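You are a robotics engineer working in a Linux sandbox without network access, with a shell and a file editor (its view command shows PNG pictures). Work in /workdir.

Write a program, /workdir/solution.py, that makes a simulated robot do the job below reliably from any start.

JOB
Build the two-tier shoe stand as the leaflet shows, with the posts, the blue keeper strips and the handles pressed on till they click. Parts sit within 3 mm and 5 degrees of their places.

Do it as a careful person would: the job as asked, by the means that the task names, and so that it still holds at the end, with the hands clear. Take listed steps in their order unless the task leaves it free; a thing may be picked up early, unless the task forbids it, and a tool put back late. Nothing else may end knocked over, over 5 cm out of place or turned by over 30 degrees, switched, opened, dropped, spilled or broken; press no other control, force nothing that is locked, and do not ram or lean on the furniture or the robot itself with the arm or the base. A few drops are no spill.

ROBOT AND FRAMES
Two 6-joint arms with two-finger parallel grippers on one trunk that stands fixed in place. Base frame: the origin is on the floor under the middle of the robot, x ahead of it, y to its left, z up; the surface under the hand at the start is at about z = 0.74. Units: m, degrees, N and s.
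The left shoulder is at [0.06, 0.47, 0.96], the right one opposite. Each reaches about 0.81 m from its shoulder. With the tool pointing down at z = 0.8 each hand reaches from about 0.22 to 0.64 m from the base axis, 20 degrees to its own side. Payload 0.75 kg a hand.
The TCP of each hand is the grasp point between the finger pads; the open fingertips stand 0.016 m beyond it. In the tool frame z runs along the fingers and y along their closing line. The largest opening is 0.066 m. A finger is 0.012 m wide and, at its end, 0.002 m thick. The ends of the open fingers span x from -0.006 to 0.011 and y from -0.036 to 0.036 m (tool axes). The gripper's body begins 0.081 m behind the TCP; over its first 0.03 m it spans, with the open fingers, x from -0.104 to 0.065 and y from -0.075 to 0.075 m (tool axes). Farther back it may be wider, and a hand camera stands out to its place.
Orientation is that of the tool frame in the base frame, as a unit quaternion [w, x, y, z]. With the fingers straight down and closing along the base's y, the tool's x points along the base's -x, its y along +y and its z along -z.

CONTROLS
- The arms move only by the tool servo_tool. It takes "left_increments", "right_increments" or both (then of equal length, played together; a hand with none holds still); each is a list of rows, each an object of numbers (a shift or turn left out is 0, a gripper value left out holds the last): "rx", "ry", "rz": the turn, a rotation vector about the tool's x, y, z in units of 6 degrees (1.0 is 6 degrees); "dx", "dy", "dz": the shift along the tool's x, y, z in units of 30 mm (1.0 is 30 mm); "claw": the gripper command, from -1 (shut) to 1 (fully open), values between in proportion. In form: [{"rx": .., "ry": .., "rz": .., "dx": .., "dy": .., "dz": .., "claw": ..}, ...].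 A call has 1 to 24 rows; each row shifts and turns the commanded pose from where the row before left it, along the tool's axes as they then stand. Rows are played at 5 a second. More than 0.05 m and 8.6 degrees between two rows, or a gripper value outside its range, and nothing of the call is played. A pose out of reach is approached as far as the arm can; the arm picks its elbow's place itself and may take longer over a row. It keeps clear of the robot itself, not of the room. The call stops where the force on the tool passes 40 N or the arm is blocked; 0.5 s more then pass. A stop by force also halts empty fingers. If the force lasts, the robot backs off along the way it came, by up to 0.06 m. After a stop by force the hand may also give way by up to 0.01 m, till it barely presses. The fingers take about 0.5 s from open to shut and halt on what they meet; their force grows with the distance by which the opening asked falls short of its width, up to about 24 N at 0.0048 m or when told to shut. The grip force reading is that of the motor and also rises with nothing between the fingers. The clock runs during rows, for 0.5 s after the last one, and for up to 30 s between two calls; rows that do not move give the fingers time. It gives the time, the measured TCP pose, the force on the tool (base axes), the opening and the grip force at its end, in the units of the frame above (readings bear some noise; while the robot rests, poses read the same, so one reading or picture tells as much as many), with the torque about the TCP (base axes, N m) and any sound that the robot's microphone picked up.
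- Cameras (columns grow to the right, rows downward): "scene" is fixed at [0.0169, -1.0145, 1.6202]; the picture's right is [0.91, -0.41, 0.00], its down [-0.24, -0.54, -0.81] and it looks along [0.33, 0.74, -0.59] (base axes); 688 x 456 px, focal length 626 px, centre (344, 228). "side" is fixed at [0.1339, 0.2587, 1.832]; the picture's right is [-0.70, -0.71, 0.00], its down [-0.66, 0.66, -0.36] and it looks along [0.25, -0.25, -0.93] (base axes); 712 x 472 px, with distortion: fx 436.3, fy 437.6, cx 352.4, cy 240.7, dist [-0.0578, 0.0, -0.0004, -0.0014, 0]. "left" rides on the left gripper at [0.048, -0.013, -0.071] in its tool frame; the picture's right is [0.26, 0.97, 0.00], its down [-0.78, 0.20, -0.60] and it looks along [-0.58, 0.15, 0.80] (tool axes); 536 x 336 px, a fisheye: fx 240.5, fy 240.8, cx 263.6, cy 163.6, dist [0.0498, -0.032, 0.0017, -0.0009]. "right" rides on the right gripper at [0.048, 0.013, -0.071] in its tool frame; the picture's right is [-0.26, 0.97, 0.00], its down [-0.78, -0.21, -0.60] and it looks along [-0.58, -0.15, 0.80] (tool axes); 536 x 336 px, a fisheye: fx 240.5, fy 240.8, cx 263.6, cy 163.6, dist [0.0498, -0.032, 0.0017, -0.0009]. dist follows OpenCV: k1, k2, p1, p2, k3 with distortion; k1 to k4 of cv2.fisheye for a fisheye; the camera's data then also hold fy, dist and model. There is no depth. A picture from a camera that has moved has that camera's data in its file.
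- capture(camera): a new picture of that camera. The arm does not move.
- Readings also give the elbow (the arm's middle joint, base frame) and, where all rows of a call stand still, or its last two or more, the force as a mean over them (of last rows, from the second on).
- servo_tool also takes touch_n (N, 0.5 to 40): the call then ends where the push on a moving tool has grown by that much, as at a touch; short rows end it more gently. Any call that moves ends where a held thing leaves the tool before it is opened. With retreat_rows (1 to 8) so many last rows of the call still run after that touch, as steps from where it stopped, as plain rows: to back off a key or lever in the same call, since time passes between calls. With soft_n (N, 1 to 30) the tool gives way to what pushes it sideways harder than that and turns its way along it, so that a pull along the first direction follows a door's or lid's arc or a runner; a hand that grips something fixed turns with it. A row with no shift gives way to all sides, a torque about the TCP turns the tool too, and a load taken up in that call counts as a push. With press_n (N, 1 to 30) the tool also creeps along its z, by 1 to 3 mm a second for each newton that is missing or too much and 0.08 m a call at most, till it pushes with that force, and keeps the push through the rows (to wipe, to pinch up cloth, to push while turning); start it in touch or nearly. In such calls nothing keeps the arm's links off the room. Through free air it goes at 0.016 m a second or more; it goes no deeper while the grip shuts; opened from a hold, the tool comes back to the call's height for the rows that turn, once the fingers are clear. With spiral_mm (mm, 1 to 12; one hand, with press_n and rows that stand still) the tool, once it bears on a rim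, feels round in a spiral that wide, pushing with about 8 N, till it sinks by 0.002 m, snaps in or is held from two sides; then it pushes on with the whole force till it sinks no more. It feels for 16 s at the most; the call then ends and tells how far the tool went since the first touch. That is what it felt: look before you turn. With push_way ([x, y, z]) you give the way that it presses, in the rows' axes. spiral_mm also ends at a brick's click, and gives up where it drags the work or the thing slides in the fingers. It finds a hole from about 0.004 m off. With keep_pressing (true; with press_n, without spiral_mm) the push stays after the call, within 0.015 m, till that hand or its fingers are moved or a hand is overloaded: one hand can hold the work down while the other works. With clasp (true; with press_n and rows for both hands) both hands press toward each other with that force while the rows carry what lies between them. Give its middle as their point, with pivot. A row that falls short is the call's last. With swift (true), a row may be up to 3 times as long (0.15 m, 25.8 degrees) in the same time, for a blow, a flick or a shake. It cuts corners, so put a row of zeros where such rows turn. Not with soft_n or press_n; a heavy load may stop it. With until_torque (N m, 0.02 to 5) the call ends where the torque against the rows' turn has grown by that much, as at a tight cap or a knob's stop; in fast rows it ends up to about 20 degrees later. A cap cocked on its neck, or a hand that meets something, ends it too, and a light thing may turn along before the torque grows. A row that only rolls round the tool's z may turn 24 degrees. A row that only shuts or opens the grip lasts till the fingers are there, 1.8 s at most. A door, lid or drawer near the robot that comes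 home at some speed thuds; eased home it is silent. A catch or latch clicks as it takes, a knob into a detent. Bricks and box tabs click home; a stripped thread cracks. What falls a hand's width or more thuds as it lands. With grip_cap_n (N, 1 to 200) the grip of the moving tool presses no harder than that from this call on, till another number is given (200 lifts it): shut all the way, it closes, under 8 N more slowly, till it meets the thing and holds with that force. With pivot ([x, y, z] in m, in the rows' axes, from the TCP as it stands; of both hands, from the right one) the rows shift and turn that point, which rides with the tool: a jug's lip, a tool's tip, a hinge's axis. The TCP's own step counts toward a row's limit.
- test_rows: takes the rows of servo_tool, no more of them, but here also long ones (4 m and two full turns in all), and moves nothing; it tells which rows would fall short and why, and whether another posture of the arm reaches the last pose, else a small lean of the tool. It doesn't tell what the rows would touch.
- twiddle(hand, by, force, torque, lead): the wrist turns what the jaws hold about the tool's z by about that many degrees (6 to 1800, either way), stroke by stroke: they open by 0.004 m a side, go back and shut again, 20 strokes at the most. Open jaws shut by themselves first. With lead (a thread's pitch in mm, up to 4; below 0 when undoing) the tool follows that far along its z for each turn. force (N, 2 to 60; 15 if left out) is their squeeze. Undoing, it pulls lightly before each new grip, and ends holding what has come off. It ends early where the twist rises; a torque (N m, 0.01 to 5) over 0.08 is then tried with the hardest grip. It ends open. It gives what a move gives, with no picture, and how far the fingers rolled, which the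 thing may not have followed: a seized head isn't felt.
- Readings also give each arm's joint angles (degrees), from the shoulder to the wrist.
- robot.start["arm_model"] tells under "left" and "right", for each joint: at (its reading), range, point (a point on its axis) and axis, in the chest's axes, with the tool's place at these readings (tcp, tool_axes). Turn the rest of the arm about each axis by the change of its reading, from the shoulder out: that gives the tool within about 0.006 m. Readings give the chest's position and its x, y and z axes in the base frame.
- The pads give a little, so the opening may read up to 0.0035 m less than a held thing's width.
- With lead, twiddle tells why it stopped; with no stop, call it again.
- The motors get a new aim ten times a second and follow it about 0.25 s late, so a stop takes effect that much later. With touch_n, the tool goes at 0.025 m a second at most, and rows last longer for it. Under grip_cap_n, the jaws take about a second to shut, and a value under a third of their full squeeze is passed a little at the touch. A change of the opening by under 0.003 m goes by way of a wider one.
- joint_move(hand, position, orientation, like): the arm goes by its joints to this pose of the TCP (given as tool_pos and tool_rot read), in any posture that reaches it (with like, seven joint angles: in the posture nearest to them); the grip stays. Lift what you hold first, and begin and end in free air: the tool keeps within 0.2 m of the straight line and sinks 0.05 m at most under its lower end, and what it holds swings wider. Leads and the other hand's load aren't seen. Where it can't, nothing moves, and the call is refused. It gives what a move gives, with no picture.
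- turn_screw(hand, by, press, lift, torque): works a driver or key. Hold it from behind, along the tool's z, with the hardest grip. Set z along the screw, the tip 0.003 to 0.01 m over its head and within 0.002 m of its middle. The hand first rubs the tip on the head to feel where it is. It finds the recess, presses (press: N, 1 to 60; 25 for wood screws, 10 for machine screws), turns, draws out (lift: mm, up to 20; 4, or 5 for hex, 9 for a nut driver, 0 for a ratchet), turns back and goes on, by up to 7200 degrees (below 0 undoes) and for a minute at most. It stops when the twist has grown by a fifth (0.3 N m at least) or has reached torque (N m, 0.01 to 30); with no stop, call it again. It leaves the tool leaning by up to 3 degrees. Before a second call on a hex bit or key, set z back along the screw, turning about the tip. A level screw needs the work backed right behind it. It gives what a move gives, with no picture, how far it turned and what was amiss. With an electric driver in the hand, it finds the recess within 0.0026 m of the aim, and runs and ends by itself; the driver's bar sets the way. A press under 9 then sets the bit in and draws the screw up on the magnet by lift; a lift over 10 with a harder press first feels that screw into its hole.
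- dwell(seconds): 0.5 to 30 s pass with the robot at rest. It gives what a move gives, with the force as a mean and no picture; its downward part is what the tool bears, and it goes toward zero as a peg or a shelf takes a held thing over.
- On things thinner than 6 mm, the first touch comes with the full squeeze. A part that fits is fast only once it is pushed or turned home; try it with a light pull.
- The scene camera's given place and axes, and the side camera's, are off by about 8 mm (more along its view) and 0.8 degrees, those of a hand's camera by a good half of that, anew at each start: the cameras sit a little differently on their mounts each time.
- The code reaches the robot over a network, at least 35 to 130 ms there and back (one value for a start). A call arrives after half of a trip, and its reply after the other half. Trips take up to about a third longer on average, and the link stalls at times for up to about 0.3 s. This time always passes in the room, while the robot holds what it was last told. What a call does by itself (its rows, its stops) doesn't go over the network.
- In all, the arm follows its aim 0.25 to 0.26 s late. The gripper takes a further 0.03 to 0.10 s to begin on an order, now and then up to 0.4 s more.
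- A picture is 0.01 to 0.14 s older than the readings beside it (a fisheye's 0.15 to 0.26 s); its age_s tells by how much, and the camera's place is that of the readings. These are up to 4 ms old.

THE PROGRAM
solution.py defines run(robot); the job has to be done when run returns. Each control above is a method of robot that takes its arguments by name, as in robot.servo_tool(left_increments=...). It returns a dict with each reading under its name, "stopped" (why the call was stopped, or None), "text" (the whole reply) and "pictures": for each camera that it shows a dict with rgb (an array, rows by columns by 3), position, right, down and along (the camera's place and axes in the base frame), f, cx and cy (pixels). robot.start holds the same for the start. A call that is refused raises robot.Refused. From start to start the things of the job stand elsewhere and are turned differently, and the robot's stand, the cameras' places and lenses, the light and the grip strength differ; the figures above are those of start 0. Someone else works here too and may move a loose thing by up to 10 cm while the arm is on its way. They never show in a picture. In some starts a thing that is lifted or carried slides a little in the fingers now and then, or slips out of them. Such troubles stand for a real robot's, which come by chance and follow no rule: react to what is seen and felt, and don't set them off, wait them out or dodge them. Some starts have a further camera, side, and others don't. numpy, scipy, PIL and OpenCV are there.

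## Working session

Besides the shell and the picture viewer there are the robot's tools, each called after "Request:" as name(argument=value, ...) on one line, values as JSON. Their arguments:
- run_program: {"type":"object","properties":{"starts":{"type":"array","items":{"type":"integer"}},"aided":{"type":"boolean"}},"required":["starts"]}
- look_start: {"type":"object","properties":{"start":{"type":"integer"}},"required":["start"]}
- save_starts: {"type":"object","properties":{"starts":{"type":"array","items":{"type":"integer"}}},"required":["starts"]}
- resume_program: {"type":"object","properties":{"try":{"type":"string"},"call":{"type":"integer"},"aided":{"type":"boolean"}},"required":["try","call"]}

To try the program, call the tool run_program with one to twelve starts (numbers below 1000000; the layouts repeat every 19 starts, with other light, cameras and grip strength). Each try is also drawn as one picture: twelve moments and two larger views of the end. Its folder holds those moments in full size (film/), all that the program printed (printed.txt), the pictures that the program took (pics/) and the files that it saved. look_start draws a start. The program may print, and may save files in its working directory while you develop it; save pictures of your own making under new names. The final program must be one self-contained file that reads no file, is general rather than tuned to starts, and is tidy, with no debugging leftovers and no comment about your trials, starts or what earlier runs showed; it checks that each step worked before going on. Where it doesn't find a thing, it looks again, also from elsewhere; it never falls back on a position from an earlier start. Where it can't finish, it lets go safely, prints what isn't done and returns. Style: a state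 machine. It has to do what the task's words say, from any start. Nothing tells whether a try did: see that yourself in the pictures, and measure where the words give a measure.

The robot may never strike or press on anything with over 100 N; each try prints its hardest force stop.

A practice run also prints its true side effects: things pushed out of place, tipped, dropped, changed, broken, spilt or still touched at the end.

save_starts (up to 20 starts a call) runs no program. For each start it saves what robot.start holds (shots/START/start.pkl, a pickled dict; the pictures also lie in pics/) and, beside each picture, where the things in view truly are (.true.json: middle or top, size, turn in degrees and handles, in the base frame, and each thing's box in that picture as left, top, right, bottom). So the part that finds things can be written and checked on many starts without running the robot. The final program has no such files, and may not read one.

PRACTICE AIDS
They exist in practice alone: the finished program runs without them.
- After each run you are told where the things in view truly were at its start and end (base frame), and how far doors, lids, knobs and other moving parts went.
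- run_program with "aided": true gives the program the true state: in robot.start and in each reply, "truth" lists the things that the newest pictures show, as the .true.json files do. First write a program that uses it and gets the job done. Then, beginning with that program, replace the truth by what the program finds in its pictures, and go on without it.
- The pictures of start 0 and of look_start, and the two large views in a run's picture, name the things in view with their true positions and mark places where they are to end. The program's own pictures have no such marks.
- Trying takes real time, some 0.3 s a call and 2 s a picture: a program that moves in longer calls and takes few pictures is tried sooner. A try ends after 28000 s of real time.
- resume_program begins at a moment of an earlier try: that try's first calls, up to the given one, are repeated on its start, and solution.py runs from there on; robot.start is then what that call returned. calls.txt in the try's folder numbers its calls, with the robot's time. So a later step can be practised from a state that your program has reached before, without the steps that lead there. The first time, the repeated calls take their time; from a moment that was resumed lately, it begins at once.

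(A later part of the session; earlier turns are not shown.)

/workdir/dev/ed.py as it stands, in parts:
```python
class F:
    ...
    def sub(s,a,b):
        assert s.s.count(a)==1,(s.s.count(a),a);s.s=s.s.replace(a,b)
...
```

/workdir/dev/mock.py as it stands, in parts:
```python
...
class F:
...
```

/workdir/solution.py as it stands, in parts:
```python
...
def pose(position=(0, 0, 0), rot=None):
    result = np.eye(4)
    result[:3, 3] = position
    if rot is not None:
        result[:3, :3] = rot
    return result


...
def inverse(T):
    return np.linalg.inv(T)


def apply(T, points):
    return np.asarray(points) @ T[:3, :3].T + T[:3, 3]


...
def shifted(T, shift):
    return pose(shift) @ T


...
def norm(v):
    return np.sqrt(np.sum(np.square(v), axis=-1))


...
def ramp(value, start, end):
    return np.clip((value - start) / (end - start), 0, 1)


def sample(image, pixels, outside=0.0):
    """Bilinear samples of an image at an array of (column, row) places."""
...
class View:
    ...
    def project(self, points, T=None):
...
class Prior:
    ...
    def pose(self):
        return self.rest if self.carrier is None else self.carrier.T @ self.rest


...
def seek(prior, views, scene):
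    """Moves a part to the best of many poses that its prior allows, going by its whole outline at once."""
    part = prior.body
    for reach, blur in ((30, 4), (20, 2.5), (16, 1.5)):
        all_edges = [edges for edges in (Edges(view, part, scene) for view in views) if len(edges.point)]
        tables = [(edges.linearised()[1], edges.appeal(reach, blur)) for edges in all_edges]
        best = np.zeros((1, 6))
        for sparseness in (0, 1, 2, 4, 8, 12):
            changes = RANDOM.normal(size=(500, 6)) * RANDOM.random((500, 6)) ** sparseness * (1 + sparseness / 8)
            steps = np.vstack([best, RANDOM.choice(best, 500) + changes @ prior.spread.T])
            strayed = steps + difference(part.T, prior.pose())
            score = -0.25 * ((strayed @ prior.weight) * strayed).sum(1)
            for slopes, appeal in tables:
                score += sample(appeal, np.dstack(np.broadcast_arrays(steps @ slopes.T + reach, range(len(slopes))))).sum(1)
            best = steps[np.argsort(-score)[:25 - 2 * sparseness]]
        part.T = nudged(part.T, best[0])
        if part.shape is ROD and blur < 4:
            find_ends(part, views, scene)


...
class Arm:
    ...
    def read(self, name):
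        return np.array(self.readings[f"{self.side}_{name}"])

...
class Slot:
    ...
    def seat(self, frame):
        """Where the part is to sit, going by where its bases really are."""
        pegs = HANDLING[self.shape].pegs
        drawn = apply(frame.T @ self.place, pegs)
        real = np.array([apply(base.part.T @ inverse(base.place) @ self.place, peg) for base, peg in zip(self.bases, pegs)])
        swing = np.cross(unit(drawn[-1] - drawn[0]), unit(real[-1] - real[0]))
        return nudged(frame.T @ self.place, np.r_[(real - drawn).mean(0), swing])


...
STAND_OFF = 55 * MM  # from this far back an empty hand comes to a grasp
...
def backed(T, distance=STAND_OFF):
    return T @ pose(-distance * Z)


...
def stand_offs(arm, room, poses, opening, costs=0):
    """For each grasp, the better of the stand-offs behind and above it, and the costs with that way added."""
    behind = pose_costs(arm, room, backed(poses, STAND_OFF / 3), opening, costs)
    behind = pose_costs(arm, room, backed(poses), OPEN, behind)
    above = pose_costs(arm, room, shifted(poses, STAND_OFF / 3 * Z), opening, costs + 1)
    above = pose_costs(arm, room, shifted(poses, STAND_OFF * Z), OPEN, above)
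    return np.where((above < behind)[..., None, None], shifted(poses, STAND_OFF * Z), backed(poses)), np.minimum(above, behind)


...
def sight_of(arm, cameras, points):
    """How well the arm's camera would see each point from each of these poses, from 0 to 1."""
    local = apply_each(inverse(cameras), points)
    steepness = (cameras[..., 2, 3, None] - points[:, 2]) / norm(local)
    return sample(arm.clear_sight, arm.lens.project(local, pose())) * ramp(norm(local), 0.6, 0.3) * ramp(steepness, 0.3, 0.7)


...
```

```bash
cd /workdir && sed -n 1720,2130p solution.py
```

```text
    def way_to_pick(self, part, room, limit=NEVER):
        cost, stages = cheapest(way for arm in self.arms for way in picking_stages(arm, room, [part], self.frame))
        return stages if cost < limit else None

    def hindrances(self):
        """Loose parts that lie on the stand, or too close to the ones needed now, or where the posts would hem them in."""
        room, needed = self.room(), self.loose(self.slot.shape)
        yield from (part for part in self.loose(*HANDLING) if self.is_fallen_in(part) and part not in needed)
        if self.slot.shape is POST:
            yield from (bar for bar in self.loose(BAR) if not self.way_to_pick(bar, self.room(bar), TIGHTEST_PICK))
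        if not any(self.way_to_pick(part, room) for part in needed):
            for other in self.loose(HANDLE, BAR, STRIP):
                cleared = Room([part for part in room.parts if part is not other], self.site)
                if any(self.way_to_pick(part, cleared) for part in needed if part is not other):
                    yield other

    def clearance_of(self, arm):
        """A function that tells how far the arm and its load keep from everything else in given postures."""
        room, other = self.room(), self.other(arm)
        fixed = other.bulk(other.joints())

        def clearance(postures):
            moving = arm.bulk(postures)
            return np.minimum(room.clearance(moving), gaps(moving, fixed) - 5 * MM)
        return clearance

    def travel(self, arm, goal, onward=None):
        """Takes an arm to a posture; the other one makes way if it is near that or the next posture."""
        other = self.other(arm)
        needed = np.array([goal, goal if onward is None else onward])
        crowded = gaps(arm.bulk(needed), other.spheres(other.joints())).min() < 1.5 * MARGIN
        route = None if crowded and not other.load else plan_route(arm, goal, self.clearance_of(arm))
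        if route is None and not other.load:
            self.rest(other)
            route = plan_route(arm, goal, self.clearance_of(arm))
        if route is None:
            raise Setback(f"the {arm.side} arm finds no free way")
        arm.sweep(route, self.clearance_of(arm))

    def rest(self, arm):
        route = plan_route(arm, arm.posture(*SURVEY_POSES[-1]), self.clearance_of(arm))
        if route:
            arm.sweep(route, self.clearance_of(arm))

    def stand_off(self, arm, T):
        if self.other(arm).load:
            return backed(T)
        return stand_offs(arm, self.room(), T[None], self.handling.opening)[0][0]

    def come_before(self, stage):
        self.travel(stage.arm, *stage.arm.model.joints(np.array([self.stand_off(stage.arm, stage.T), stage.T])))

    def observe(self, arms, prior=None, stand=()):
        """Fits the hands, the part and the stand to a new picture from each of these arms."""
        views = [arm.look() for arm in arms]
        if prior is None:
            arm = self.held.arm
            if arm.read("grip_width") < 4 * MM:
                raise Setback(f"the {self.part.shape.name} has slipped out of the hand")
            prior = Prior(self.part, (3, 0.7, 3), (2, 5, 2), views[arms.index(arm)], arm.T @ pose((PAD_X, 0, 8 * MM)))
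        priors = [prior, *stand] + [Prior(view, 1, 0.2) for view in views]
        pairs = [(view, known.body) for view in views for known in stand]
        Fit(pairs, priors, self.parts)
        seek(prior, views, self.parts)
        fit = Fit(pairs + [(view, self.part) for view in views], priors, self.parts, reach=2)
        for arm, view in zip(arms, views):
            arm.trust(view)
        return fit

    def square_up(self):
        """Puts the fitted parts where the drawing has them on the frame."""
        for slot in self.slots[1:]:
            if slot.part:
                slot.part.T = self.frame.T @ slot.place

    def observe_slot(self, prior=None):
        """Looks at the part and at what is to bear it."""
        self.square_up()
        stand = [Prior(self.frame, (2, 2, 0.05), (0.02, 0.02, 0.6))]
        stand += [Prior(part, 0.4, 0.2, self.frame) for part in landmarks(self.stand()[1:])]
        fit = self.observe(self.arms, prior, stand)
        for name, parts in (("stand", landmarks(self.stand())), (self.part.shape.name, [self.part])):
            if fit.support(*parts)[1] < 0.4:
                raise Setback(f"the {name} is not where it was expected")

    def seat(self):
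        return self.handling.twin_near(self.slot.seat(self.frame), self.part.T)

    def peg_offsets(self):
        return apply(self.part.T, self.handling.pegs) - apply(self.seat(), self.handling.pegs)

    def height(self):
        return self.peg_offsets()[:, 2].mean()

    def tool_over_seat(self, height):
        return shifted(self.seat(), height * Z) @ self.held.arm.grasp

    def snapped(self):
        return bool(self.sounds) and self.sounds[-1] != "pop"

    def is_placed(self):
        """Whether the part is at its seat; lengthwise, the pegs or pockets leave it no choice."""
        along, *across = self.peg_offsets().mean(0) @ self.seat()[:3, :3]
        return norm(across) < 3 * MM and abs(along) < 10 * MM

    def is_home(self):
        return self.snapped() if self.handling.snaps else self.height() < 1.5 * MM

    def take(self, stage):
        """Goes in on the part from the stand-off and shuts the fingers on it."""
        arm, grasp = stage.arm, self.handling.grasps[stage.grasp]
        goal = self.handling.twin_near(self.part.T, stage.T @ inverse(grasp)) @ grasp
        arm.set_opening(self.handling.opening)
        arm.line(goal)
        if 3.5 * MM < norm(difference(arm.T, goal)[:3]) < 10 * MM:
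            arm.line(goal)
        if np.any(abs((inverse(goal) @ arm.T)[:3, 3]) > mm(8, 4, 5)):
            raise Setback(f"the {arm.side} hand met something on its way to the {self.part.shape.name}")
        arm.set_opening(0)
        if not -4 * MM < arm.opening - self.handling.widths[stage.grasp] < 2.5 * MM:
            raise Setback(f"the {arm.side} hand did not get hold of the {self.part.shape.name}")
        closing = arm.T[:3, 1]
        self.part.T = shifted(self.part.T, closing * (closing @ difference(arm.T, goal)[:3]))
        arm.hold(self.part)
        self.held = stage

    def let_go(self, arm):
        arm.load = None
        arm.set_opening(min(max(self.handling.opening, arm.opening + 8 * MM), OPEN))
        arm.line(self.stand_off(arm, arm.T))
        arm.set_opening(OPEN)

    def put_down(self, room):
        """Lays the held part on a free patch of the table that the hand can reach in that room."""
        arm = self.held.arm
        places, gap = self.site.resting_places(self.part.shape, room.parts)
        if not len(places):
            raise Setback("the table has no free patch")
        extra = 4 * ramp(gap, 40 * MM, 10 * MM) + 5 * norm(difference(places, self.part.T) * np.repeat([1, 0.1], 3))
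        likely = np.argsort(extra)[:1500]
        poses = places[likely, None] @ self.handling.twins @ arm.grasp
        costs = grasp_costs(arm, room, poses, self.handling.opening, LIFT) + extra[likely, None]
        if costs.min() == NEVER:
            raise Setback("no free patch of the table is in reach")
        goal = poses[np.unravel_index(costs.argmin(), costs.shape)]
        self.travel(arm, *arm.model.joints(np.array([shifted(goal, LIFT * Z), goal])))
        arm.lower(goal, 5 * MM)
        self.held = None
        self.let_go(arm)

    # ---- states

    def survey(self):
        """Looks over the table from many poses, calibrates the arms on the frame and finds the parts."""
        all_views, elsewhere = [], RANDOM.uniform(-1, 1, 6) * SURVEY_LEEWAY * (self.setbacks > 0)
        self.arms[1].sweep([self.arms[1].posture(*SURVEY_POSES[-1])])
        for arm in self.arms:
            all_views.append([])
            for place in SURVEY_POSES:
                arm.sweep([arm.posture(*place + elsewhere)])
                all_views[-1].append(arm.look())
            arm.learn_camera(all_views[-1])
        result = calibrate([arm.model for arm in self.arms], all_views)
        if result is None:
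            raise Setback("the base frame was not found")
        models, self.frame = result
        for arm, model, views in zip(self.arms, models, all_views):
            arm.model = model
            for view in views:
                view.T = model.camera(view.joints)
        self.slots[0].part = self.frame
        survey = Survey(sum(all_views, []), [self.frame])
        for shape in (STRIP, POST, HANDLE, BAR, ROD, *HOLDERS):
            survey.find_resting(shape, self.kit.count(shape), RESTS[shape][:1])
        self.parts, self.site = survey.known, Site(self.frame, survey.known)
        return self.choose if len(self.parts) == len(self.kit) else self.look_again

    def choose(self):
        """Takes the leaflet's next slot."""
        slot = next((slot for slot in self.slots if slot.part is None), None)
        if slot is None:
            return self.finish
        if slot is not self.slot:
            self.slot, self.setbacks, self.attempts = slot, 0, 0
            self.watched_from, self.site.mishaps = [], []
        if self.held and self.part.shape is not slot.shape:
            return self.set_aside
        return self.plan if self.held else self.clear_the_way

    def clear_the_way(self):
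        """Takes up a part that lies badly, to lay it elsewhere."""
        for part in self.hindrances():
            self.stages = self.way_to_pick(part, self.room())
            if self.stages and self.laid_aside.count(part) < 2:
                return self.pick
        return self.plan

    def plan(self):
        """Plans how a part gets to the slot; one that has fallen goes first."""
        slot, room, loose = self.slot, self.room(), self.loose(self.slot.shape)
        fallen = [part for part in loose if self.is_fallen_in(part) or is_toppled(part)]
        loose = [part for part in fallen if self.way_to_pick(part, room)] or loose
        if not loose:
            raise Setback(f"no loose {slot.shape.name} is in sight")
        if self.held:
            beginnings = {arm: [(0 if (arm, k) == (self.held.arm, self.held.grasp) else NEVER, [self.held])
                                for k in range(len(self.handling.grasps))] for arm in self.arms}
        else:
            beginnings = {arm: picking_stages(arm, room, loose, self.frame) for arm in self.arms}
        self.stages = plan_transfer(self.arms, room, slot.shape, beginnings, slot.seat(self.frame))
        if self.stages is None:
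            raise Setback(f"no {slot.shape.name} can be brought to its place")
        return self.onward if self.held else self.pick

    def pick(self):
        """Looks at the part once more from close by, grips it and lifts it."""
        stage = self.stages[0]
        self.part = part = stage.part
        self.come_before(stage)
        fit = self.observe([stage.arm], Prior(part, (3, 3, 0.7), (1, 0.7, 2), axes=level_axes(part)))
        if fit.support(part)[1] < (0.4 if part.shape is POST else 0.55):
            raise Setback(f"the {part.shape.name} has been moved")
        self.sounds.clear()
        self.take(stage)
        if part.shape is self.slot.shape and self.is_placed():
            return self.press
        stage.arm.line(shifted(stage.arm.T, LIFT * Z))
        return self.onward

    def onward(self):
        """Goes on to the plan's next stage."""
        self.stages.pop(0)
        return self.hand_over if len(self.stages) > 1 else self.carry if self.stages else self.set_aside

    def set_aside(self):
        """Lays a part down where it can be picked up when its turn comes."""
        self.put_down(self.room(self.part))
        self.laid_aside.append(self.part)
        return self.choose

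    def hand_over(self):
        """Passes the part to the other hand."""
        giving, taking = self.stages.pop(0), self.stages[0]
        self.travel(giving.arm, giving.arm.model.joints(giving.T))
        self.come_before(taking)
        if self.observe(self.arms).support(self.part)[1] < 0.45:
            raise Setback(f"the {self.part.shape.name} is not in the hand as expected")
        self.take(taking)
        self.let_go(giving.arm)
        self.rest(giving.arm)
        return self.onward

    def carry(self):
        """Brings the part over its place."""
        stage, arm = self.stages[0], self.held.arm
        goal = self.handling.twin_near(self.slot.seat(self.frame), stage.T @ inverse(arm.grasp)) @ arm.grasp
        self.travel(arm, *arm.model.joints(np.array([shifted(goal, (self.handling.travel + HOVER) * Z), goal])))
        return self.watch

    def watch(self):
        """Takes the other hand to where its camera sees best how the part goes in."""
        arm, watcher = self.held.arm, self.other(self.held.arm)
        goal, clearance = self.seat() @ arm.grasp, self.clearance_of(watcher)
        ahead = [arm.bulk(q) for q in arm.model.joints(np.array([goal, backed(goal), shifted(goal, STAND_OFF * Z)]))]

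        def spare(q):
            return np.min([clearance(q)] + [gaps(watcher.bulk(q), bulk) for bulk in ahead], axis=0)
        viewpoint = plan_viewpoint(watcher, arm, self.seat(), self.stand(), spare, self.watched_from[-3:])
        if viewpoint is not None:
            self.watched_from.append(watcher.model.camera(viewpoint)[:3, 3])
            if norm(viewpoint - watcher.joints()) > 1 * DEG:
                self.travel(watcher, viewpoint)
        return self.align

    def align(self):
        """Measures how the part sits in the hand and brings it just over its place."""
        self.observe_slot()
        self.held.arm.line(self.tool_over_seat(self.handling.travel + GAP))
        self.aside = 0 * X
        return self.insert

    def insert(self):
        """Lowers the part until its pegs have entered."""
        arm, entry = self.held.arm, max(self.handling.travel - 11 * MM, 0)
        self.sounds.clear()
        self.observe_slot()
        goal = shifted(self.tool_over_seat(entry), self.aside)
        arm.lower(goal)
        if self.height() > entry + 3 * MM:
            arm.press(goal, 3)
        return self.press if self.snapped() or self.height() < entry + 3 * MM else self.withdraw

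    def press(self):
        """Pushes the part home, harder and harder if it is to click."""
        arm, goal = self.held.arm, self.tool_over_seat(0)
        if self.height() > 3 * MM:
            arm.lower(goal, 4 * MM)
        for newtons in (5, 10, 16) if self.handling.snaps else (2, 5, 9):
            if not self.is_home():
                arm.press(goal, newtons)
        needs_new_grip = self.is_placed() and (self.attempts + self.setbacks) % 2
        return self.release if self.is_home() or needs_new_grip else self.withdraw

    def withdraw(self):
        """Lifts a part that did not go in, to try again a little aside or to watch it from elsewhere."""
        offset = self.peg_offsets().mean(0)
        self.held.arm.line(self.tool_over_seat(self.handling.travel + 2 * GAP))
        self.attempts += 1
        if self.attempts % 6 == 0:
            raise Setback(f"the {self.slot.name} does not go in")
        if self.snapped():
            return self.press
        spiral = 0.3 * MM * min(self.attempts, 6) * turn(Z * 2.4 * self.attempts) @ X
        self.aside = 0.5 * (self.aside - offset) * (1, 1, 0) + spiral
        return self.insert if self.attempts % 3 else self.watch

    def release(self):
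        """Lets go, and checks that the part sits in its place."""
        arm, self.held = self.held.arm, None
        self.let_go(arm)
        self.part.T = self.seat()
        self.observe_slot(Prior(self.part, 2, 1, self.frame))
        if not self.is_placed() or self.handling.snaps and not self.snapped():
            raise Setback(f"the {self.slot.name} does not sit fast in its place")
        self.slot.part = self.part
        self.square_up()
        return self.choose

    def recover(self):
        """Frees the hands from whatever went wrong."""
        if self.held and self.held.arm.read("grip_width") < 4 * MM:
            self.held = None
        elif self.stages:
            self.site.mishaps.append(self.stages[0].T)
        for arm in self.arms:
            if arm.opening < OPEN and not (self.held and arm is self.held.arm):
                self.let_go(arm)
        if self.held and norm(self.peg_offsets().mean(0)) < self.handling.travel + 2 * GAP:
            self.held.arm.line(shifted(self.held.arm.T, (self.handling.travel + HOVER - self.height()) * Z))
        return self.look_again if self.frame else self.survey

    def look_again(self):
        """Looks from ever new places, first where the trouble was, until the frame and all parts are accounted for."""
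        points = TABLE_GRID[::10, ::10][IN_REACH[::10, ::10]]
        interest = 0.1 + np.exp(-(norm((points - (self.part or self.frame).T[:3, 3])[:, :2]) / 0.2) ** 2)
        views = []
        for _ in range(3):
            for _ in range(5):
                eyes = [view.T[:3, 3] for view in views]
                lookouts = {arm: plan_lookout(arm, points, interest, eyes, self.clearance_of(arm))
                            for arm in self.arms if not arm.load}
                arm = max(lookouts, key=lambda arm: lookouts[arm][0])
                with contextlib.suppress(Setback):
                    self.travel(arm, lookouts[arm][1])
                    views.append(arm.look())
                    interest *= 1 - 0.3 * sight_of(arm, views[-1].T, points)
            if views and self.take_stock(views):
                break
        return self.choose

    def take_stock(self, views):
        """Refits the parts that the views show, searches for the missing ones, and tells whether all are known."""
        def gone(part):
            trial, others = Part(part.shape, part.T), [other for other in self.parts if other is not part]
            verdict = refit(trial, views, others, *STRAY_DOUBT if part is self.part else RESTING_DOUBT)
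            if verdict.there:
                part.T = trial.T
            return not verdict.there if part is self.part else verdict.gone

        def missing(shape):
            return self.kit.count(shape) - sum(part.shape is shape for part in survey.known)

        if gone(self.frame):
            found = Survey(views).find_resting(FRAME, 1, RESTS[FRAME])
            if not found:
                return False
            self.frame.T = max(found[0].T @ HALF_TURNS, key=lambda T: T[0, 0])
        self.frame.T = flat_pose(*self.frame.T[:2, 3], yaw_of(self.frame.T))
        self.square_up()
        loads = [arm.load for arm in self.arms]
        lost = [part for part in self.loose(*RESTS) if part not in loads and gone(part)]
        survey = Survey(views, [part for part in self.parts if part not in lost])
        for shape in filter(missing, HANDLING):
            survey.find(shape, missing(shape), survey.strays(shape), STRAY_DOUBT)
        for shape in filter(missing, RESTS):
            survey.find_resting(shape, missing(shape), RESTS[shape])
        self.parts = survey.known + [part for part in lost if part.shape in HOLDERS and missing(part.shape)]
        return len(self.parts) == len(self.kit)

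    def finish(self):
        """Puts down what is still held, takes the hands away and reports."""
        if self.held:
            with contextlib.suppress(Setback):
                self.put_down(self.room())
        for arm in self.arms if self.site else ():
            with contextlib.suppress(Setback):
                if arm.load:
                    arm.lower(shifted(arm.T, -self.room().clearance(arm.bulk(arm.joints())) * Z))
                if arm.opening < OPEN:
                    self.let_go(arm)
                self.rest(arm)
        missing = [slot.name for slot in self.slots if slot.part is None]
        print("Not done: " + ", ".join(missing) if missing else "The shoe stand is built.")


def run(robot):
    Job(robot).run()
```

```bash
cd /workdir && cat dev/ed.py && python3 - <<'EOF'
exec(open('dev/ed.py').read())
with F('c') as f:
    f.sub("""                score += sample(appeal, np.dstack(np.broadcast_arrays(steps @ slopes.T + reach, range(len(slopes))))).sum(1)
""", """                places = np.broadcast_arrays(steps @ slopes.T + reach, range(len(slopes)))
                score += sample(appeal, np.dstack(places)).sum(1)
""")
with F('h') as f:
    f.sub("""        real = np.array([apply(base.part.T @ inverse(base.place) @ self.place, peg) for base, peg in zip(self.bases, pegs)])
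""", """        real = np.array([apply(base.part.T @ inverse(base.place) @ self.place, peg)
                         for base, peg in zip(self.bases, pegs)])
""")
with F('i') as f:
    f.sub("""    return np.where((above < behind)[..., None, None], shifted(poses, STAND_OFF * Z), backed(poses)), np.minimum(above, behind)
""", """    better = np.where((above < behind)[..., None, None], shifted(poses, STAND_OFF * Z), backed(poses))
    return better, np.minimum(above, behind)
""")
    f.sub("""    return sample(arm.clear_sight, arm.lens.project(local, pose())) * ramp(norm(local), 0.6, 0.3) * ramp(steepness, 0.3, 0.7)
""", """    unhidden = sample(arm.clear_sight, arm.lens.project(local, pose()))
    return unhidden * ramp(norm(local), 0.6, 0.3) * ramp(steepness, 0.3, 0.7)
""")
with F('j') as f:
    f.sub('"""Loose parts that lie on the stand, or too close to the ones needed now, or where the posts would hem them in."""',
          '"""Loose parts that lie on the stand, too close to those needed now, or where posts would hem them in."""')
EOF
python3 dev/final.py && awk 'length>120' solution.py | wc -l && time OMP_NUM_THREADS=1 python3 dev/mock.py 3 2>&1 | tail -5
```

```text
class F:
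    def __init__(s,name):
        import glob;s.p=glob.glob('/workdir/src/'+name+'_*.py')[0] if '.' not in name else '/workdir/'+name;s.s=open(s.p).read()
    def sub(s,a,b):
        assert s.s.count(a)==1,(s.s.count(a),a);s.s=s.s.replace(a,b)
    def between(s,a,b,new):
        i=s.s.index(a);j=s.s.index(b,i);s.s=s.s[:i]+new+s.s[j:]
    def __enter__(s): return s
    def __exit__(s,t,*a):
        if t is None: open(s.p,'w').write(s.s)
2131 lines; trace left: []
unused: []
unread attrs: set()
0
The shoe stand is built.
3 rows 3007 calls 392 cpu 116
real	1m56.514s
user	1m53.869s
sys	0m1.977s
```

Request:
run_program(starts=[2012,2013,2014,2015,2016,2017,2018,2019,2020,2021,2022,2023])

```text
start 2012: the program ran to its end; ended at 1420 s after 657 calls; force stops 0; side effects: none; picture: runs/014_start2012/film.png
truly, at the start (base frame, m): stand base frame middle [0.525, 0.045, 0.759], turned -81.0 degrees; steel rod middle [0.438, 0.489, 0.757], turned 2.0 degrees; steel rod middle [0.439, 0.458, 0.757], turned 2.0 degrees; steel rod middle [0.44, 0.428, 0.757], turned 2.0 degrees; steel rod middle [0.441, 0.397, 0.757], turned 2.0 degrees; steel rod middle [0.442, 0.366, 0.757], turned 2.0 degrees; steel rod middle [0.443, 0.335, 0.757], turned 2.0 degrees; steel rod middle [0.444, 0.304, 0.757], turned 2.0 degrees; steel rod middle [0.445, 0.273, 0.757], turned 2.0 degrees; notched side bar middle [0.472, -0.176, 0.754], turned -91.0 degrees; notched side bar middle [0.576, -0.228, 0.754], turned -88.0 degrees; corner post middle [0.298, -0.21, 0.838], turned 99.0 degrees; corner post middle [0.306, -0.264, 0.838], turned 99.0 degrees; corner post middle [0.315, -0.318, 0.838], turned 99.0 degrees; corner post middle [0.323, -0.373, 0.838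], turned 99.0 degrees; arched handle middle [0.522, -0.3, 0.789], turned -96.0 degrees
truly, at the end (base frame, m): stand base frame middle [0.524, 0.046, 0.759], turned -81.0 degrees; steel rod middle [0.506, 0.044, 0.765], turned 99.0 degrees; steel rod middle [0.577, 0.054, 0.911], turned 99.0 degrees; steel rod middle [0.542, 0.048, 0.911], turned 99.0 degrees; steel rod middle [0.506, 0.044, 0.911], turned 99.0 degrees; steel rod middle [0.47, 0.037, 0.911], turned 99.0 degrees; steel rod middle [0.471, 0.039, 0.765], turned 99.0 degrees; steel rod middle [0.542, 0.05, 0.765], turned 99.0 degrees; steel rod middle [0.577, 0.056, 0.765], turned 99.0 degrees; notched side bar middle [0.5, 0.2, 0.91], turned 99.0 degrees; notched side bar middle [0.547, -0.107, 0.91], turned -81.0 degrees; corner post middle [0.589, 0.213, 0.85], turned -172.0 degrees; corner post middle [0.459, -0.12, 0.85], turned -148.0 degrees; corner post middle [0.411, 0.186, 0.85], turned 3.0 degrees; corner post middle [0.636, -0.093, 0.85], turned -72.0 degrees; arched handle middle [0.547, -0.107, 0.972], turned -81.0 degrees
Setback: the right hand met something on its way to the keeper strip
The shoe stand is built.

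start 2013: the program ran to its end; ended at 1303 s after 601 calls; force stops 0; side effects: none; picture: runs/014_start2013/film.png
truly, at the start (base frame, m): stand base frame middle [0.534, 0.048, 0.759], turned -88.0 degrees; steel rod middle [0.469, 0.468, 0.757], turned 0.0 degrees; steel rod middle [0.469, 0.437, 0.757], turned 0.0 degrees; steel rod middle [0.469, 0.406, 0.757], turned 0.0 degrees; steel rod middle [0.47, 0.375, 0.757], turned 0.0 degrees; steel rod middle [0.47, 0.344, 0.757], turned 0.0 degrees; steel rod middle [0.47, 0.313, 0.757], turned 0.0 degrees; steel rod middle [0.47, 0.282, 0.757], turned 0.0 degrees; steel rod middle [0.47, 0.251, 0.757], turned 0.0 degrees; notched side bar middle [0.633, -0.17, 0.754], turned -93.0 degrees; notched side bar middle [0.553, -0.237, 0.754], turned -98.0 degrees; corner post middle [0.307, -0.212, 0.838], turned 98.0 degrees; corner post middle [0.315, -0.266, 0.838], turned 98.0 degrees; corner post middle [0.323, -0.321, 0.838], turned 98.0 degrees; corner post middle [0.331, -0.375, 0.838], turned 98.0 degrees; arched handle middle [0.507, -0.306, 0.789], turned -88.0 degrees
truly, at the end (base frame, m): stand base frame middle [0.534, 0.048, 0.759], turned -88.0 degrees; steel rod middle [0.588, 0.049, 0.911], turned 92.0 degrees; steel rod middle [0.552, 0.049, 0.911], turned 92.0 degrees; steel rod middle [0.515, 0.047, 0.911], turned 92.0 degrees; steel rod middle [0.479, 0.046, 0.911], turned 92.0 degrees; steel rod middle [0.48, 0.047, 0.765], turned 92.0 degrees; steel rod middle [0.515, 0.048, 0.765], turned 92.0 degrees; steel rod middle [0.551, 0.049, 0.765], turned 92.0 degrees; steel rod middle [0.588, 0.05, 0.765], turned 92.0 degrees; notched side bar middle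 [0.539, -0.107, 0.91], turned -88.0 degrees; notched side bar middle [0.528, 0.203, 0.91], turned 92.0 degrees; corner post middle [0.618, 0.206, 0.85], turned 87.0 degrees; corner post middle [0.449, -0.11, 0.85], turned -103.0 degrees; corner post middle [0.438, 0.2, 0.85], turned 7.0 degrees; corner post middle [0.629, -0.104, 0.85], turned -79.0 degrees; arched handle middle [0.528, 0.203, 0.972], turned 92.0 degrees
The shoe stand is built.

start 2014: the program ran to its end; ended at 1310 s after 595 calls; force stops 0; side effects: none; picture: runs/014_start2014/film.png
truly, at the start (base frame, m): stand base frame middle [0.525, 0.042, 0.759], turned -87.0 degrees; steel rod middle [0.473, 0.483, 0.757], turned 2.0 degrees; steel rod middle [0.474, 0.452, 0.757], turned 2.0 degrees; steel rod middle [0.475, 0.421, 0.757], turned 2.0 degrees; steel rod middle [0.476, 0.39, 0.757], turned 2.0 degrees; steel rod middle [0.477, 0.359, 0.757], turned 2.0 degrees; steel rod middle [0.479, 0.328, 0.757], turned 2.0 degrees; steel rod middle [0.48, 0.297, 0.757], turned 2.0 degrees; steel rod middle [0.481, 0.266, 0.757], turned 2.0 degrees; notched side bar middle [0.504, -0.18, 0.754], turned -96.0 degrees; notched side bar middle [0.53, -0.245, 0.754], turned -90.0 degrees; corner post middle [0.322, -0.164, 0.838], turned 87.0 degrees; corner post middle [0.319, -0.219, 0.838], turned 87.0 degrees; corner post middle [0.316, -0.273, 0.838], turned 87.0 degrees; corner post middle [0.313, -0.328, 0.838], turned 87.0 degrees; arched handle middle [0.608, -0.31, 0.789], turned -97.0 degrees
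truly, at the end (base frame, m): stand base frame middle [0.525, 0.042, 0.759], turned -87.0 degrees; steel rod middle [0.47, 0.038, 0.765], turned 93.0 degrees; steel rod middle [0.579, 0.044, 0.911], turned 93.0 degrees; steel rod middle [0.543, 0.043, 0.911], turned 93.0 degrees; steel rod middle [0.471, 0.038, 0.911], turned 93.0 degrees; steel rod middle [0.507, 0.04, 0.911], turned 93.0 degrees; steel rod middle [0.506, 0.042, 0.765], turned 93.0 degrees; steel rod middle [0.543, 0.042, 0.765], turned 93.0 degrees; steel rod middle [0.579, 0.045, 0.765], turned 93.0 degrees; notched side bar middle [0.516, 0.197, 0.91], turned 93.0 degrees; notched side bar middle [0.533, -0.113, 0.91], turned -87.0 degrees; corner post middle [0.605, 0.202, 0.85], turned 91.0 degrees; corner post middle [0.444, -0.118, 0.85], turned -149.0 degrees; corner post middle [0.426, 0.191, 0.85], turned -10.0 degrees; corner post middle [0.623, -0.108, 0.85], turned -89.0 degrees; arched handle middle [0.516, 0.197, 0.972], turned 94.0 degrees
The shoe stand is built.

start 2015: the program ran to its end; ended at 1337 s after 604 calls; force stops 0; side effects: none; picture: runs/014_start2015/film.png
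truly, at the start (base frame, m): stand base frame middle [0.529, 0.063, 0.759], turned -86.0 degrees; steel rod middle [0.472, 0.498, 0.757], turned 1.0 degrees; steel rod middle [0.472, 0.467, 0.757], turned 1.0 degrees; steel rod middle [0.473, 0.436, 0.757], turned 1.0 degrees; steel rod middle [0.474, 0.405, 0.757], turned 1.0 degrees; steel rod middle [0.474, 0.374, 0.757], turned 1.0 degrees; steel rod middle [0.475, 0.343, 0.757], turned 1.0 degrees; steel rod middle [0.475, 0.312, 0.757], turned 1.0 degrees; steel rod middle [0.476, 0.281, 0.757], turned 1.0 degrees; notched side bar middle [0.557, -0.181, 0.754], turned -78.0 degrees; notched side bar middle [0.517, -0.251, 0.754], turned 95.0 degrees; corner post middle [0.318, -0.206, 0.838], turned 102.0 degrees; corner post middle [0.33, -0.26, 0.838], turned 102.0 degrees; corner post middle [0.342, -0.314, 0.838], turned 102.0 degrees; corner post middle [0.354, -0.368, 0.838], turned 102.0 degrees; arched handle middle [0.537, -0.325, 0.789], turned -89.0 degrees
truly, at the end (base frame, m): stand base frame middle [0.53, 0.061, 0.759], turned -86.0 degrees; steel rod middle [0.476, 0.058, 0.765], turned 94.0 degrees; steel rod middle [0.584, 0.065, 0.911], turned 94.0 degrees; steel rod middle [0.548, 0.064, 0.911], turned 94.0 degrees; steel rod middle [0.476, 0.058, 0.911], turned 94.0 degrees; steel rod middle [0.512, 0.06, 0.911], turned 94.0 degrees; steel rod middle [0.512, 0.059, 0.765], turned 94.0 degrees; steel rod middle [0.548, 0.063, 0.765], turned 94.0 degrees; steel rod middle [0.584, 0.064, 0.765], turned 94.0 degrees; notched side bar middle [0.519, 0.216, 0.91], turned 94.0 degrees; notched side bar middle [0.54, -0.094, 0.91], turned -86.0 degrees; corner post middle [0.609,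 0.222, 0.85], turned -153.0 degrees; corner post middle [0.451, -0.1, 0.85], turned -90.0 degrees; corner post middle [0.429, 0.21, 0.85], turned 10.0 degrees; corner post middle [0.63, -0.087, 0.85], turned -73.0 degrees; arched handle middle [0.54, -0.094, 0.972], turned -86.0 degrees
The shoe stand is built.

start 2016: the program ran to its end; ended at 1359 s after 630 calls; force stops 0; side effects: none; picture: runs/014_start2016/film.png
truly, at the start (base frame, m): stand base frame middle [0.486, 0.052, 0.759], turned -90.0 degrees; steel rod middle [0.499, 0.482, 0.757], turned -4.0 degrees; steel rod middle [0.497, 0.451, 0.757], turned -4.0 degrees; steel rod middle [0.494, 0.42, 0.757], turned -4.0 degrees; steel rod middle [0.492, 0.39, 0.757], turned -4.0 degrees; steel rod middle [0.49, 0.359, 0.757], turned -4.0 degrees; steel rod middle [0.487, 0.328, 0.757], turned -4.0 degrees; steel rod middle [0.485, 0.297, 0.757], turned -4.0 degrees; steel rod middle [0.482, 0.266, 0.757], turned -4.0 degrees; notched side bar middle [0.521, -0.423, 0.754], turned 86.0 degrees; notched side bar middle [0.545, -0.209, 0.754], turned 82.0 degrees; corner post middle [0.308, -0.15, 0.838], turned 95.0 degrees; corner post middle [0.313, -0.205, 0.838], turned 95.0 degrees; corner post middle [0.317, -0.259, 0.838], turned 95.0 degrees; corner post middle [0.322, -0.314, 0.838], turned 95.0 degrees; arched handle middle [0.524, -0.288, 0.789], turned -93.0 degrees
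truly, at the end (base frame, m): stand base frame middle [0.486, 0.052, 0.759], turned -90.0 degrees; steel rod middle [0.431, 0.053, 0.765], turned -90.0 degrees; steel rod middle [0.504, 0.052, 0.911], turned -90.0 degrees; steel rod middle [0.467, 0.051, 0.911], turned 90.0 degrees; steel rod middle [0.431, 0.052, 0.911], turned 90.0 degrees; steel rod middle [0.54, 0.05, 0.911], turned 90.0 degrees; steel rod middle [0.467, 0.052, 0.765], turned 90.0 degrees; steel rod middle [0.504, 0.052, 0.765], turned 90.0 degrees; steel rod middle [0.54, 0.05, 0.765], turned -90.0 degrees; notched side bar middle [0.485, -0.104, 0.91], turned -90.0 degrees; notched side bar middle [0.486, 0.207, 0.91], turned 90.0 degrees; corner post middle [0.576, 0.206, 0.85], turned 114.0 degrees; corner post middle [0.575, -0.104, 0.85], turned -147.0 degrees; corner post middle [0.395, -0.103, 0.85], turned 175.0 degrees; corner post middle [0.396, 0.207, 0.85], turned 35.0 degrees; arched handle middle [0.486, 0.207, 0.972], turned 90.0 degrees
Setback: the right arm was stopped in row 7 (right hand): the held thing left the tool; the commanded pose is now the measured one
The shoe stand is built.

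start 2017: the program ran to its end; ended at 1549 s after 702 calls; force stops 0; side effects: none; picture: runs/014_start2017/film.png
truly, at the start (base frame, m): stand base frame middle [0.543, 0.001, 0.759], turned -90.0 degrees; steel rod middle [0.521, 0.425, 0.757], turned -1.0 degrees; steel rod middle [0.521, 0.394, 0.757], turned -1.0 degrees; steel rod middle [0.52, 0.363, 0.757], turned -1.0 degrees; steel rod middle [0.519, 0.332, 0.757], turned -1.0 degrees; steel rod middle [0.519, 0.301, 0.757], turned -1.0 degrees; steel rod middle [0.518, 0.27, 0.757], turned -1.0 degrees; steel rod middle [0.517, 0.239, 0.757], turned -1.0 degrees; steel rod middle [0.517, 0.208, 0.757], turned -1.0 degrees; notched side bar middle [0.523, -0.201, 0.754], turned -87.0 degrees; notched side bar middle [0.569, -0.288, 0.754], turned -100.0 degrees; corner post middle [0.367, -0.278, 0.838], turned 99.0 degrees; corner post middle [0.375, -0.333, 0.838], turned 99.0 degrees; corner post middle [0.383, -0.387, 0.838], turned 99.0 degrees; corner post middle [0.391, -0.441, 0.838], turned 99.0 degrees; arched handle middle [0.541, -0.365, 0.789], turned -95.0 degrees
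truly, at the end (base frame, m): stand base frame middle [0.543, 0.002, 0.759], turned -90.0 degrees; steel rod middle [0.596, 0.001, 0.911], turned 90.0 degrees; steel rod middle [0.56, 0.003, 0.911], turned -90.0 degrees; steel rod middle [0.524, 0.003, 0.911], turned 90.0 degrees; steel rod middle [0.488, 0.002, 0.911], turned 90.0 degrees; steel rod middle [0.488, 0.003, 0.765], turned -90.0 degrees; steel rod middle [0.524, 0.002, 0.765], turned -90.0 degrees; steel rod middle [0.561, 0.001, 0.765], turned -90.0 degrees; steel rod middle [0.596, 0.001, 0.765], turned -90.0 degrees; notched side bar middle [0.543, 0.157, 0.91], turned 90.0 degrees; notched side bar middle [0.542, -0.153, 0.91], turned -90.0 degrees; corner post middle [0.453, 0.157, 0.85], turned -142.0 degrees; corner post middle [0.452, -0.153, 0.85], turned -42.0 degrees; corner post middle [0.632, -0.153, 0.85], turned -17.0 degrees; corner post middle [0.633, 0.157, 0.85], turned -179.0 degrees; arched handle middle [0.543, 0.157, 0.972], turned 90.0 degrees
Setback: the keeper strip is not where it was expected
Setback: the right arm was stopped in row 12 (right hand): the held thing left the tool; the commanded pose is now the measured one
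The shoe stand is built.

start 2018: the program ran to its end; ended at 1397 s after 641 calls; force stops 0; side effects: none; picture: runs/014_start2018/film.png
truly, at the start (base frame, m): stand base frame middle [0.509, 0.176, 0.759], turned -86.0 degrees; steel rod middle [0.462, 0.599, 0.757], turned 0.0 degrees; steel rod middle [0.462, 0.568, 0.757], turned 0.0 degrees; steel rod middle [0.463, 0.537, 0.757], turned 0.0 degrees; steel rod middle [0.463, 0.506, 0.757], turned 0.0 degrees; steel rod middle [0.463, 0.475, 0.757], turned 0.0 degrees; steel rod middle [0.463, 0.444, 0.757], turned 0.0 degrees; steel rod middle [0.463, 0.413, 0.757], turned 0.0 degrees; steel rod middle [0.464, 0.382, 0.757], turned 0.0 degrees; notched side bar middle [0.563, -0.057, 0.754], turned -107.0 degrees; notched side bar middle [0.499, -0.155, 0.754], turned -87.0 degrees; corner post middle [0.347, -0.114, 0.838], turned 83.0 degrees; corner post middle [0.34, -0.168, 0.838], turned 83.0 degrees; corner post middle [0.333, -0.223, 0.838], turned 83.0 degrees; corner post middle [0.326, -0.277, 0.838], turned 83.0 degrees; arched handle middle [0.546, -0.217, 0.789], turned -93.0 degrees
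truly, at the end (base frame, m): stand base frame middle [0.508, 0.175, 0.759], turned -86.0 degrees; steel rod middle [0.454, 0.171, 0.765], turned 94.0 degrees; steel rod middle [0.526, 0.176, 0.911], turned 94.0 degrees; steel rod middle [0.49, 0.175, 0.911], turned 94.0 degrees; steel rod middle [0.454, 0.171, 0.911], turned -86.0 degrees; steel rod middle [0.561, 0.18, 0.911], turned 94.0 degrees; steel rod middle [0.49, 0.173, 0.765], turned 94.0 degrees; steel rod middle [0.526, 0.177, 0.765], turned -86.0 degrees; steel rod middle [0.562, 0.179, 0.765], turned 94.0 degrees; notched side bar middle [0.496, 0.33, 0.91], turned 94.0 degrees; notched side bar middle [0.52, 0.021, 0.91], turned -86.0 degrees; corner post middle [0.587, 0.337, 0.85], turned 127.0 degrees; corner post middle [0.609, 0.027, 0.85], turned 128.0 degrees; corner post middle [0.407, 0.324, 0.85], turned -112.0 degrees; corner post middle [0.429, 0.014, 0.85], turned -112.0 degrees; arched handle middle [0.52, 0.021, 0.972], turned -86.0 degrees
Setback: the rod is not where it was expected
The shoe stand is built.

start 2019: the program ran to its end; ended at 1285 s after 586 calls; force stops 0; side effects: none; picture: runs/014_start2019/film.png
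truly, at the start (base frame, m): stand base frame middle [0.508, 0.039, 0.759], turned -93.0 degrees; steel rod middle [0.46, 0.499, 0.757], turned 2.0 degrees; steel rod middle [0.461, 0.468, 0.757], turned 2.0 degrees; steel rod middle [0.462, 0.437, 0.757], turned 2.0 degrees; steel rod middle [0.463, 0.406, 0.757], turned 2.0 degrees; steel rod middle [0.463, 0.375, 0.757], turned 2.0 degrees; steel rod middle [0.464, 0.344, 0.757], turned 2.0 degrees; steel rod middle [0.465, 0.313, 0.757], turned 2.0 degrees; steel rod middle [0.466, 0.282, 0.757], turned 2.0 degrees; notched side bar middle [0.525, -0.174, 0.754], turned 85.0 degrees; notched side bar middle [0.508, -0.24, 0.754], turned -99.0 degrees; corner post middle [0.355, -0.221, 0.838], turned 79.0 degrees; corner post middle [0.344, -0.275, 0.838], turned 79.0 degrees; corner post middle [0.334, -0.329, 0.838], turned 79.0 degrees; corner post middle [0.324, -0.383, 0.838], turned 79.0 degrees; arched handle middle [0.528, -0.322, 0.789], turned -88.0 degrees
truly, at the end (base frame, m): stand base frame middle [0.508, 0.039, 0.759], turned -93.0 degrees; steel rod middle [0.49, 0.039, 0.765], turned 87.0 degrees; steel rod middle [0.454, 0.042, 0.765], turned 87.0 degrees; steel rod middle [0.527, 0.038, 0.911], turned 87.0 degrees; steel rod middle [0.491, 0.04, 0.911], turned 87.0 degrees; steel rod middle [0.455, 0.042, 0.911], turned 87.0 degrees; steel rod middle [0.563, 0.037, 0.911], turned 87.0 degrees; steel rod middle [0.526, 0.038, 0.765], turned 87.0 degrees; steel rod middle [0.562, 0.036, 0.765], turned 87.0 degrees; notched side bar middle [0.501, -0.115, 0.91], turned -93.0 degrees; notched side bar middle [0.516, 0.194, 0.91], turned 87.0 degrees; corner post middle [0.606, 0.19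, 0.85], turned 76.0 degrees; corner post middle [0.41, -0.111, 0.85], turned 156.0 degrees; corner post middle [0.426, 0.199, 0.85], turned 32.0 degrees; corner post middle [0.59, -0.12, 0.85], turned -23.0 degrees; arched handle middle [0.501, -0.115, 0.972], turned -93.0 degrees
The shoe stand is built.

start 2020: the program did not end by itself; ended at 80 s after 52 calls; force stops 0; side effects: none; picture: runs/014_start2020/film.png
truly, at the start (base frame, m): stand base frame middle [0.571, 0.15, 0.759], turned -81.0 degrees; steel rod middle [0.494, 0.588, 0.757], turned -2.0 degrees; steel rod middle [0.493, 0.557, 0.757], turned -2.0 degrees; steel rod middle [0.492, 0.526, 0.757], turned -2.0 degrees; steel rod middle [0.491, 0.495, 0.757], turned -2.0 degrees; steel rod middle [0.49, 0.464, 0.757], turned -2.0 degrees; steel rod middle [0.489, 0.433, 0.757], turned -2.0 degrees; steel rod middle [0.489, 0.402, 0.757], turned -2.0 degrees; steel rod middle [0.488, 0.371, 0.757], turned -2.0 degrees; notched side bar middle [0.571, -0.078, 0.754], turned -90.0 degrees; notched side bar middle [0.641, -0.149, 0.754], turned -94.0 degrees; corner post middle [0.386, -0.075, 0.838], turned 89.0 degrees; corner post middle [0.384, -0.13, 0.838], turned 89.0 degrees; corner post middle [0.383, -0.185, 0.838], turned 89.0 degrees; corner post middle [0.382, -0.24, 0.838], turned 89.0 degrees; arched handle middle [0.598, -0.221, 0.789], turned -91.0 degrees
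truly, at the end (base frame, m): stand base frame middle [0.571, 0.15, 0.759], turned -81.0 degrees; steel rod middle [0.494, 0.588, 0.757], turned -2.0 degrees; steel rod middle [0.493, 0.557, 0.757], turned -2.0 degrees; steel rod middle [0.492, 0.526, 0.757], turned -2.0 degrees; steel rod middle [0.491, 0.495, 0.757], turned -2.0 degrees; steel rod middle [0.49, 0.464, 0.757], turned -2.0 degrees; steel rod middle [0.489, 0.433, 0.757], turned -2.0 degrees; steel rod middle [0.489, 0.402, 0.757], turned -2.0 degrees; steel rod middle [0.488, 0.371, 0.757], turned -2.0 degrees; notched side bar middle [0.571, -0.078, 0.754], turned -90.0 degrees; notched side bar middle [0.641, -0.149, 0.754], turned -94.0 degrees; corner post middle [0.386, -0.075, 0.838], turned 89.0 degrees; corner post middle [0.384, -0.13, 0.838], turned 89.0 degrees; corner post middle [0.383, -0.185, 0.838], turned 89.0 degrees; corner post middle [0.382, -0.24, 0.838], turned 89.0 degrees; arched handle middle [0.598, -0.221, 0.789], turned -91.0 degrees

start 2021: the program ran to its end; ended at 1331 s after 606 calls; force stops 0; side effects: none; picture: runs/014_start2021/film.png
truly, at the start (base frame, m): stand base frame middle [0.533, 0.106, 0.759], turned -86.0 degrees; steel rod middle [0.47, 0.544, 0.757], turned -3.0 degrees; steel rod middle [0.468, 0.513, 0.757], turned -3.0 degrees; steel rod middle [0.466, 0.482, 0.757], turned -3.0 degrees; steel rod middle [0.465, 0.451, 0.757], turned -3.0 degrees; steel rod middle [0.463, 0.421, 0.757], turned -3.0 degrees; steel rod middle [0.461, 0.39, 0.757], turned -3.0 degrees; steel rod middle [0.459, 0.359, 0.757], turned -3.0 degrees; steel rod middle [0.458, 0.328, 0.757], turned -3.0 degrees; notched side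 bar middle [0.521, -0.118, 0.754], turned -103.0 degrees; notched side bar middle [0.511, -0.191, 0.754], turned -90.0 degrees; corner post middle [0.346, -0.175, 0.838], turned 85.0 degrees; corner post middle [0.341, -0.23, 0.838], turned 85.0 degrees; corner post middle [0.336, -0.285, 0.838], turned 85.0 degrees; corner post middle [0.331, -0.339, 0.838], turned 85.0 degrees; arched handle middle [0.5, -0.24, 0.789], turned -94.0 degrees
truly, at the end (base frame, m): stand base frame middle [0.533, 0.107, 0.759], turned -85.0 degrees; steel rod middle [0.479, 0.103, 0.765], turned 95.0 degrees; steel rod middle [0.586, 0.112, 0.911], turned 95.0 degrees; steel rod middle [0.551, 0.107, 0.911], turned -85.0 degrees; steel rod middle [0.479, 0.103, 0.911], turned 95.0 degrees; steel rod middle [0.514, 0.106, 0.911], turned 95.0 degrees; steel rod middle [0.515, 0.105, 0.765], turned 95.0 degrees; steel rod middle [0.551, 0.108, 0.765], turned 95.0 degrees; steel rod middle [0.587, 0.11, 0.765], turned 95.0 degrees; notched side bar middle [0.52, 0.262, 0.91], turned 95.0 degrees; notched side bar middle [0.545, -0.048, 0.91], turned -85.0 degrees; corner post middle [0.61, 0.269, 0.85], turned -171.0 degrees; corner post middle [0.43, 0.254, 0.85], turned -132.0 degrees; corner post middle [0.455, -0.055, 0.85], turned -48.0 degrees; corner post middle [0.635, -0.04, 0.85], turned -72.0 degrees; arched handle middle [0.545, -0.048, 0.972], turned -86.0 degrees
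The shoe stand is built.

start 2022: the program ran to its end; ended at 1317 s after 610 calls; force stops 0; side effects: none; picture: runs/014_start2022/film.png
truly, at the start (base frame, m): stand base frame middle [0.488, -0.007, 0.759], turned -90.0 degrees; steel rod middle [0.457, 0.443, 0.757], turned 6.0 degrees; steel rod middle [0.46, 0.413, 0.757], turned 6.0 degrees; steel rod middle [0.463, 0.382, 0.757], turned 6.0 degrees; steel rod middle [0.466, 0.351, 0.757], turned 6.0 degrees; steel rod middle [0.469, 0.32, 0.757], turned 6.0 degrees; steel rod middle [0.472, 0.289, 0.757], turned 6.0 degrees; steel rod middle [0.475, 0.258, 0.757], turned 6.0 degrees; steel rod middle [0.478, 0.228, 0.757], turned 6.0 degrees; notched side bar middle [0.522, -0.232, 0.754], turned -89.0 degrees; notched side bar middle [0.523, -0.306, 0.754], turned -89.0 degrees; corner post middle [0.306, -0.259, 0.838], turned 87.0 degrees; corner post middle [0.303, -0.313, 0.838], turned 87.0 degrees; corner post middle [0.3, -0.368, 0.838], turned 87.0 degrees; corner post middle [0.297, -0.423, 0.838], turned 87.0 degrees; arched handle middle [0.542, -0.375, 0.789], turned -90.0 degrees
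truly, at the end (base frame, m): stand base frame middle [0.488, -0.008, 0.759], turned -90.0 degrees; steel rod middle [0.47, -0.007, 0.765], turned 90.0 degrees; steel rod middle [0.542, -0.008, 0.911], turned 90.0 degrees; steel rod middle [0.507, -0.009, 0.911], turned 90.0 degrees; steel rod middle [0.471, -0.009, 0.911], turned 90.0 degrees; steel rod middle [0.434, -0.009, 0.911], turned 90.0 degrees; steel rod middle [0.434, -0.008, 0.765], turned 90.0 degrees; steel rod middle [0.507, -0.007, 0.765], turned 90.0 degrees; steel rod middle [0.543, -0.006, 0.765], turned -90.0 degrees; notched side bar middle [0.487, 0.148, 0.91], turned 90.0 degrees; notched side bar middle [0.49, -0.163, 0.91], turned -90.0 degrees; corner post middle [0.577, 0.148, 0.85], turned 167.0 degrees; corner post middle [0.399, -0.163, 0.85], turned 146.0 degrees; corner post middle [0.397, 0.147, 0.85], turned -14.0 degrees; corner post middle [0.579, -0.162, 0.85], turned 7.0 degrees; arched handle middle [0.487, 0.148, 0.972], turned 90.0 degrees
The shoe stand is built.

start 2023: the program ran to its end; ended at 1403 s after 621 calls; force stops 0; side effects: none; picture: runs/014_start2023/film.png
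truly, at the start (base frame, m): stand base frame middle [0.595, 0.163, 0.759], turned -92.0 degrees; steel rod middle [0.494, 0.588, 0.757], turned -4.0 degrees; steel rod middle [0.492, 0.557, 0.757], turned -4.0 degrees; steel rod middle [0.49, 0.526, 0.757], turned -4.0 degrees; steel rod middle [0.488, 0.495, 0.757], turned -4.0 degrees; steel rod middle [0.486, 0.464, 0.757], turned -4.0 degrees; steel rod middle [0.484, 0.433, 0.757], turned -4.0 degrees; steel rod middle [0.482, 0.403, 0.757], turned -4.0 degrees; steel rod middle [0.48, 0.372, 0.757], turned -4.0 degrees; notched side bar middle [0.564, -0.056, 0.754], turned -91.0 degrees; notched side bar middle [0.598, -0.121, 0.754], turned 95.0 degrees; corner post middle [0.387, -0.064, 0.838], turned 77.0 degrees; corner post middle [0.375, -0.117, 0.838], turned 77.0 degrees; corner post middle [0.362, -0.171, 0.838], turned 77.0 degrees; corner post middle [0.349, -0.224, 0.838], turned 77.0 degrees; arched handle middle [0.649, -0.182, 0.789], turned -83.0 degrees
truly, at the end (base frame, m): stand base frame middle [0.595, 0.163, 0.759], turned -92.0 degrees; steel rod middle [0.541, 0.166, 0.765], turned 88.0 degrees; steel rod middle [0.613, 0.162, 0.911], turned 88.0 degrees; steel rod middle [0.577, 0.164, 0.911], turned 88.0 degrees; steel rod middle [0.541, 0.165, 0.911], turned 88.0 degrees; steel rod middle [0.649, 0.162, 0.911], turned -92.0 degrees; steel rod middle [0.577, 0.164, 0.765], turned 88.0 degrees; steel rod middle [0.613, 0.162, 0.765], turned 88.0 degrees; steel rod middle [0.649, 0.16, 0.765], turned 88.0 degrees; notched side bar middle [0.6, 0.318, 0.91], turned 88.0 degrees; notched side bar middle [0.59, 0.008, 0.91], turned -92.0 degrees; corner post middle [0.69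, 0.315, 0.85], turned 114.0 degrees; corner post middle [0.68, 0.005, 0.85], turned 154.0 degrees; corner post middle [0.51, 0.321, 0.85], turned 25.0 degrees; corner post middle [0.5, 0.011, 0.85], turned -144.0 degrees; arched handle middle [0.59, 0.008, 0.972], turned -92.0 degrees
The shoe stand is built.
```

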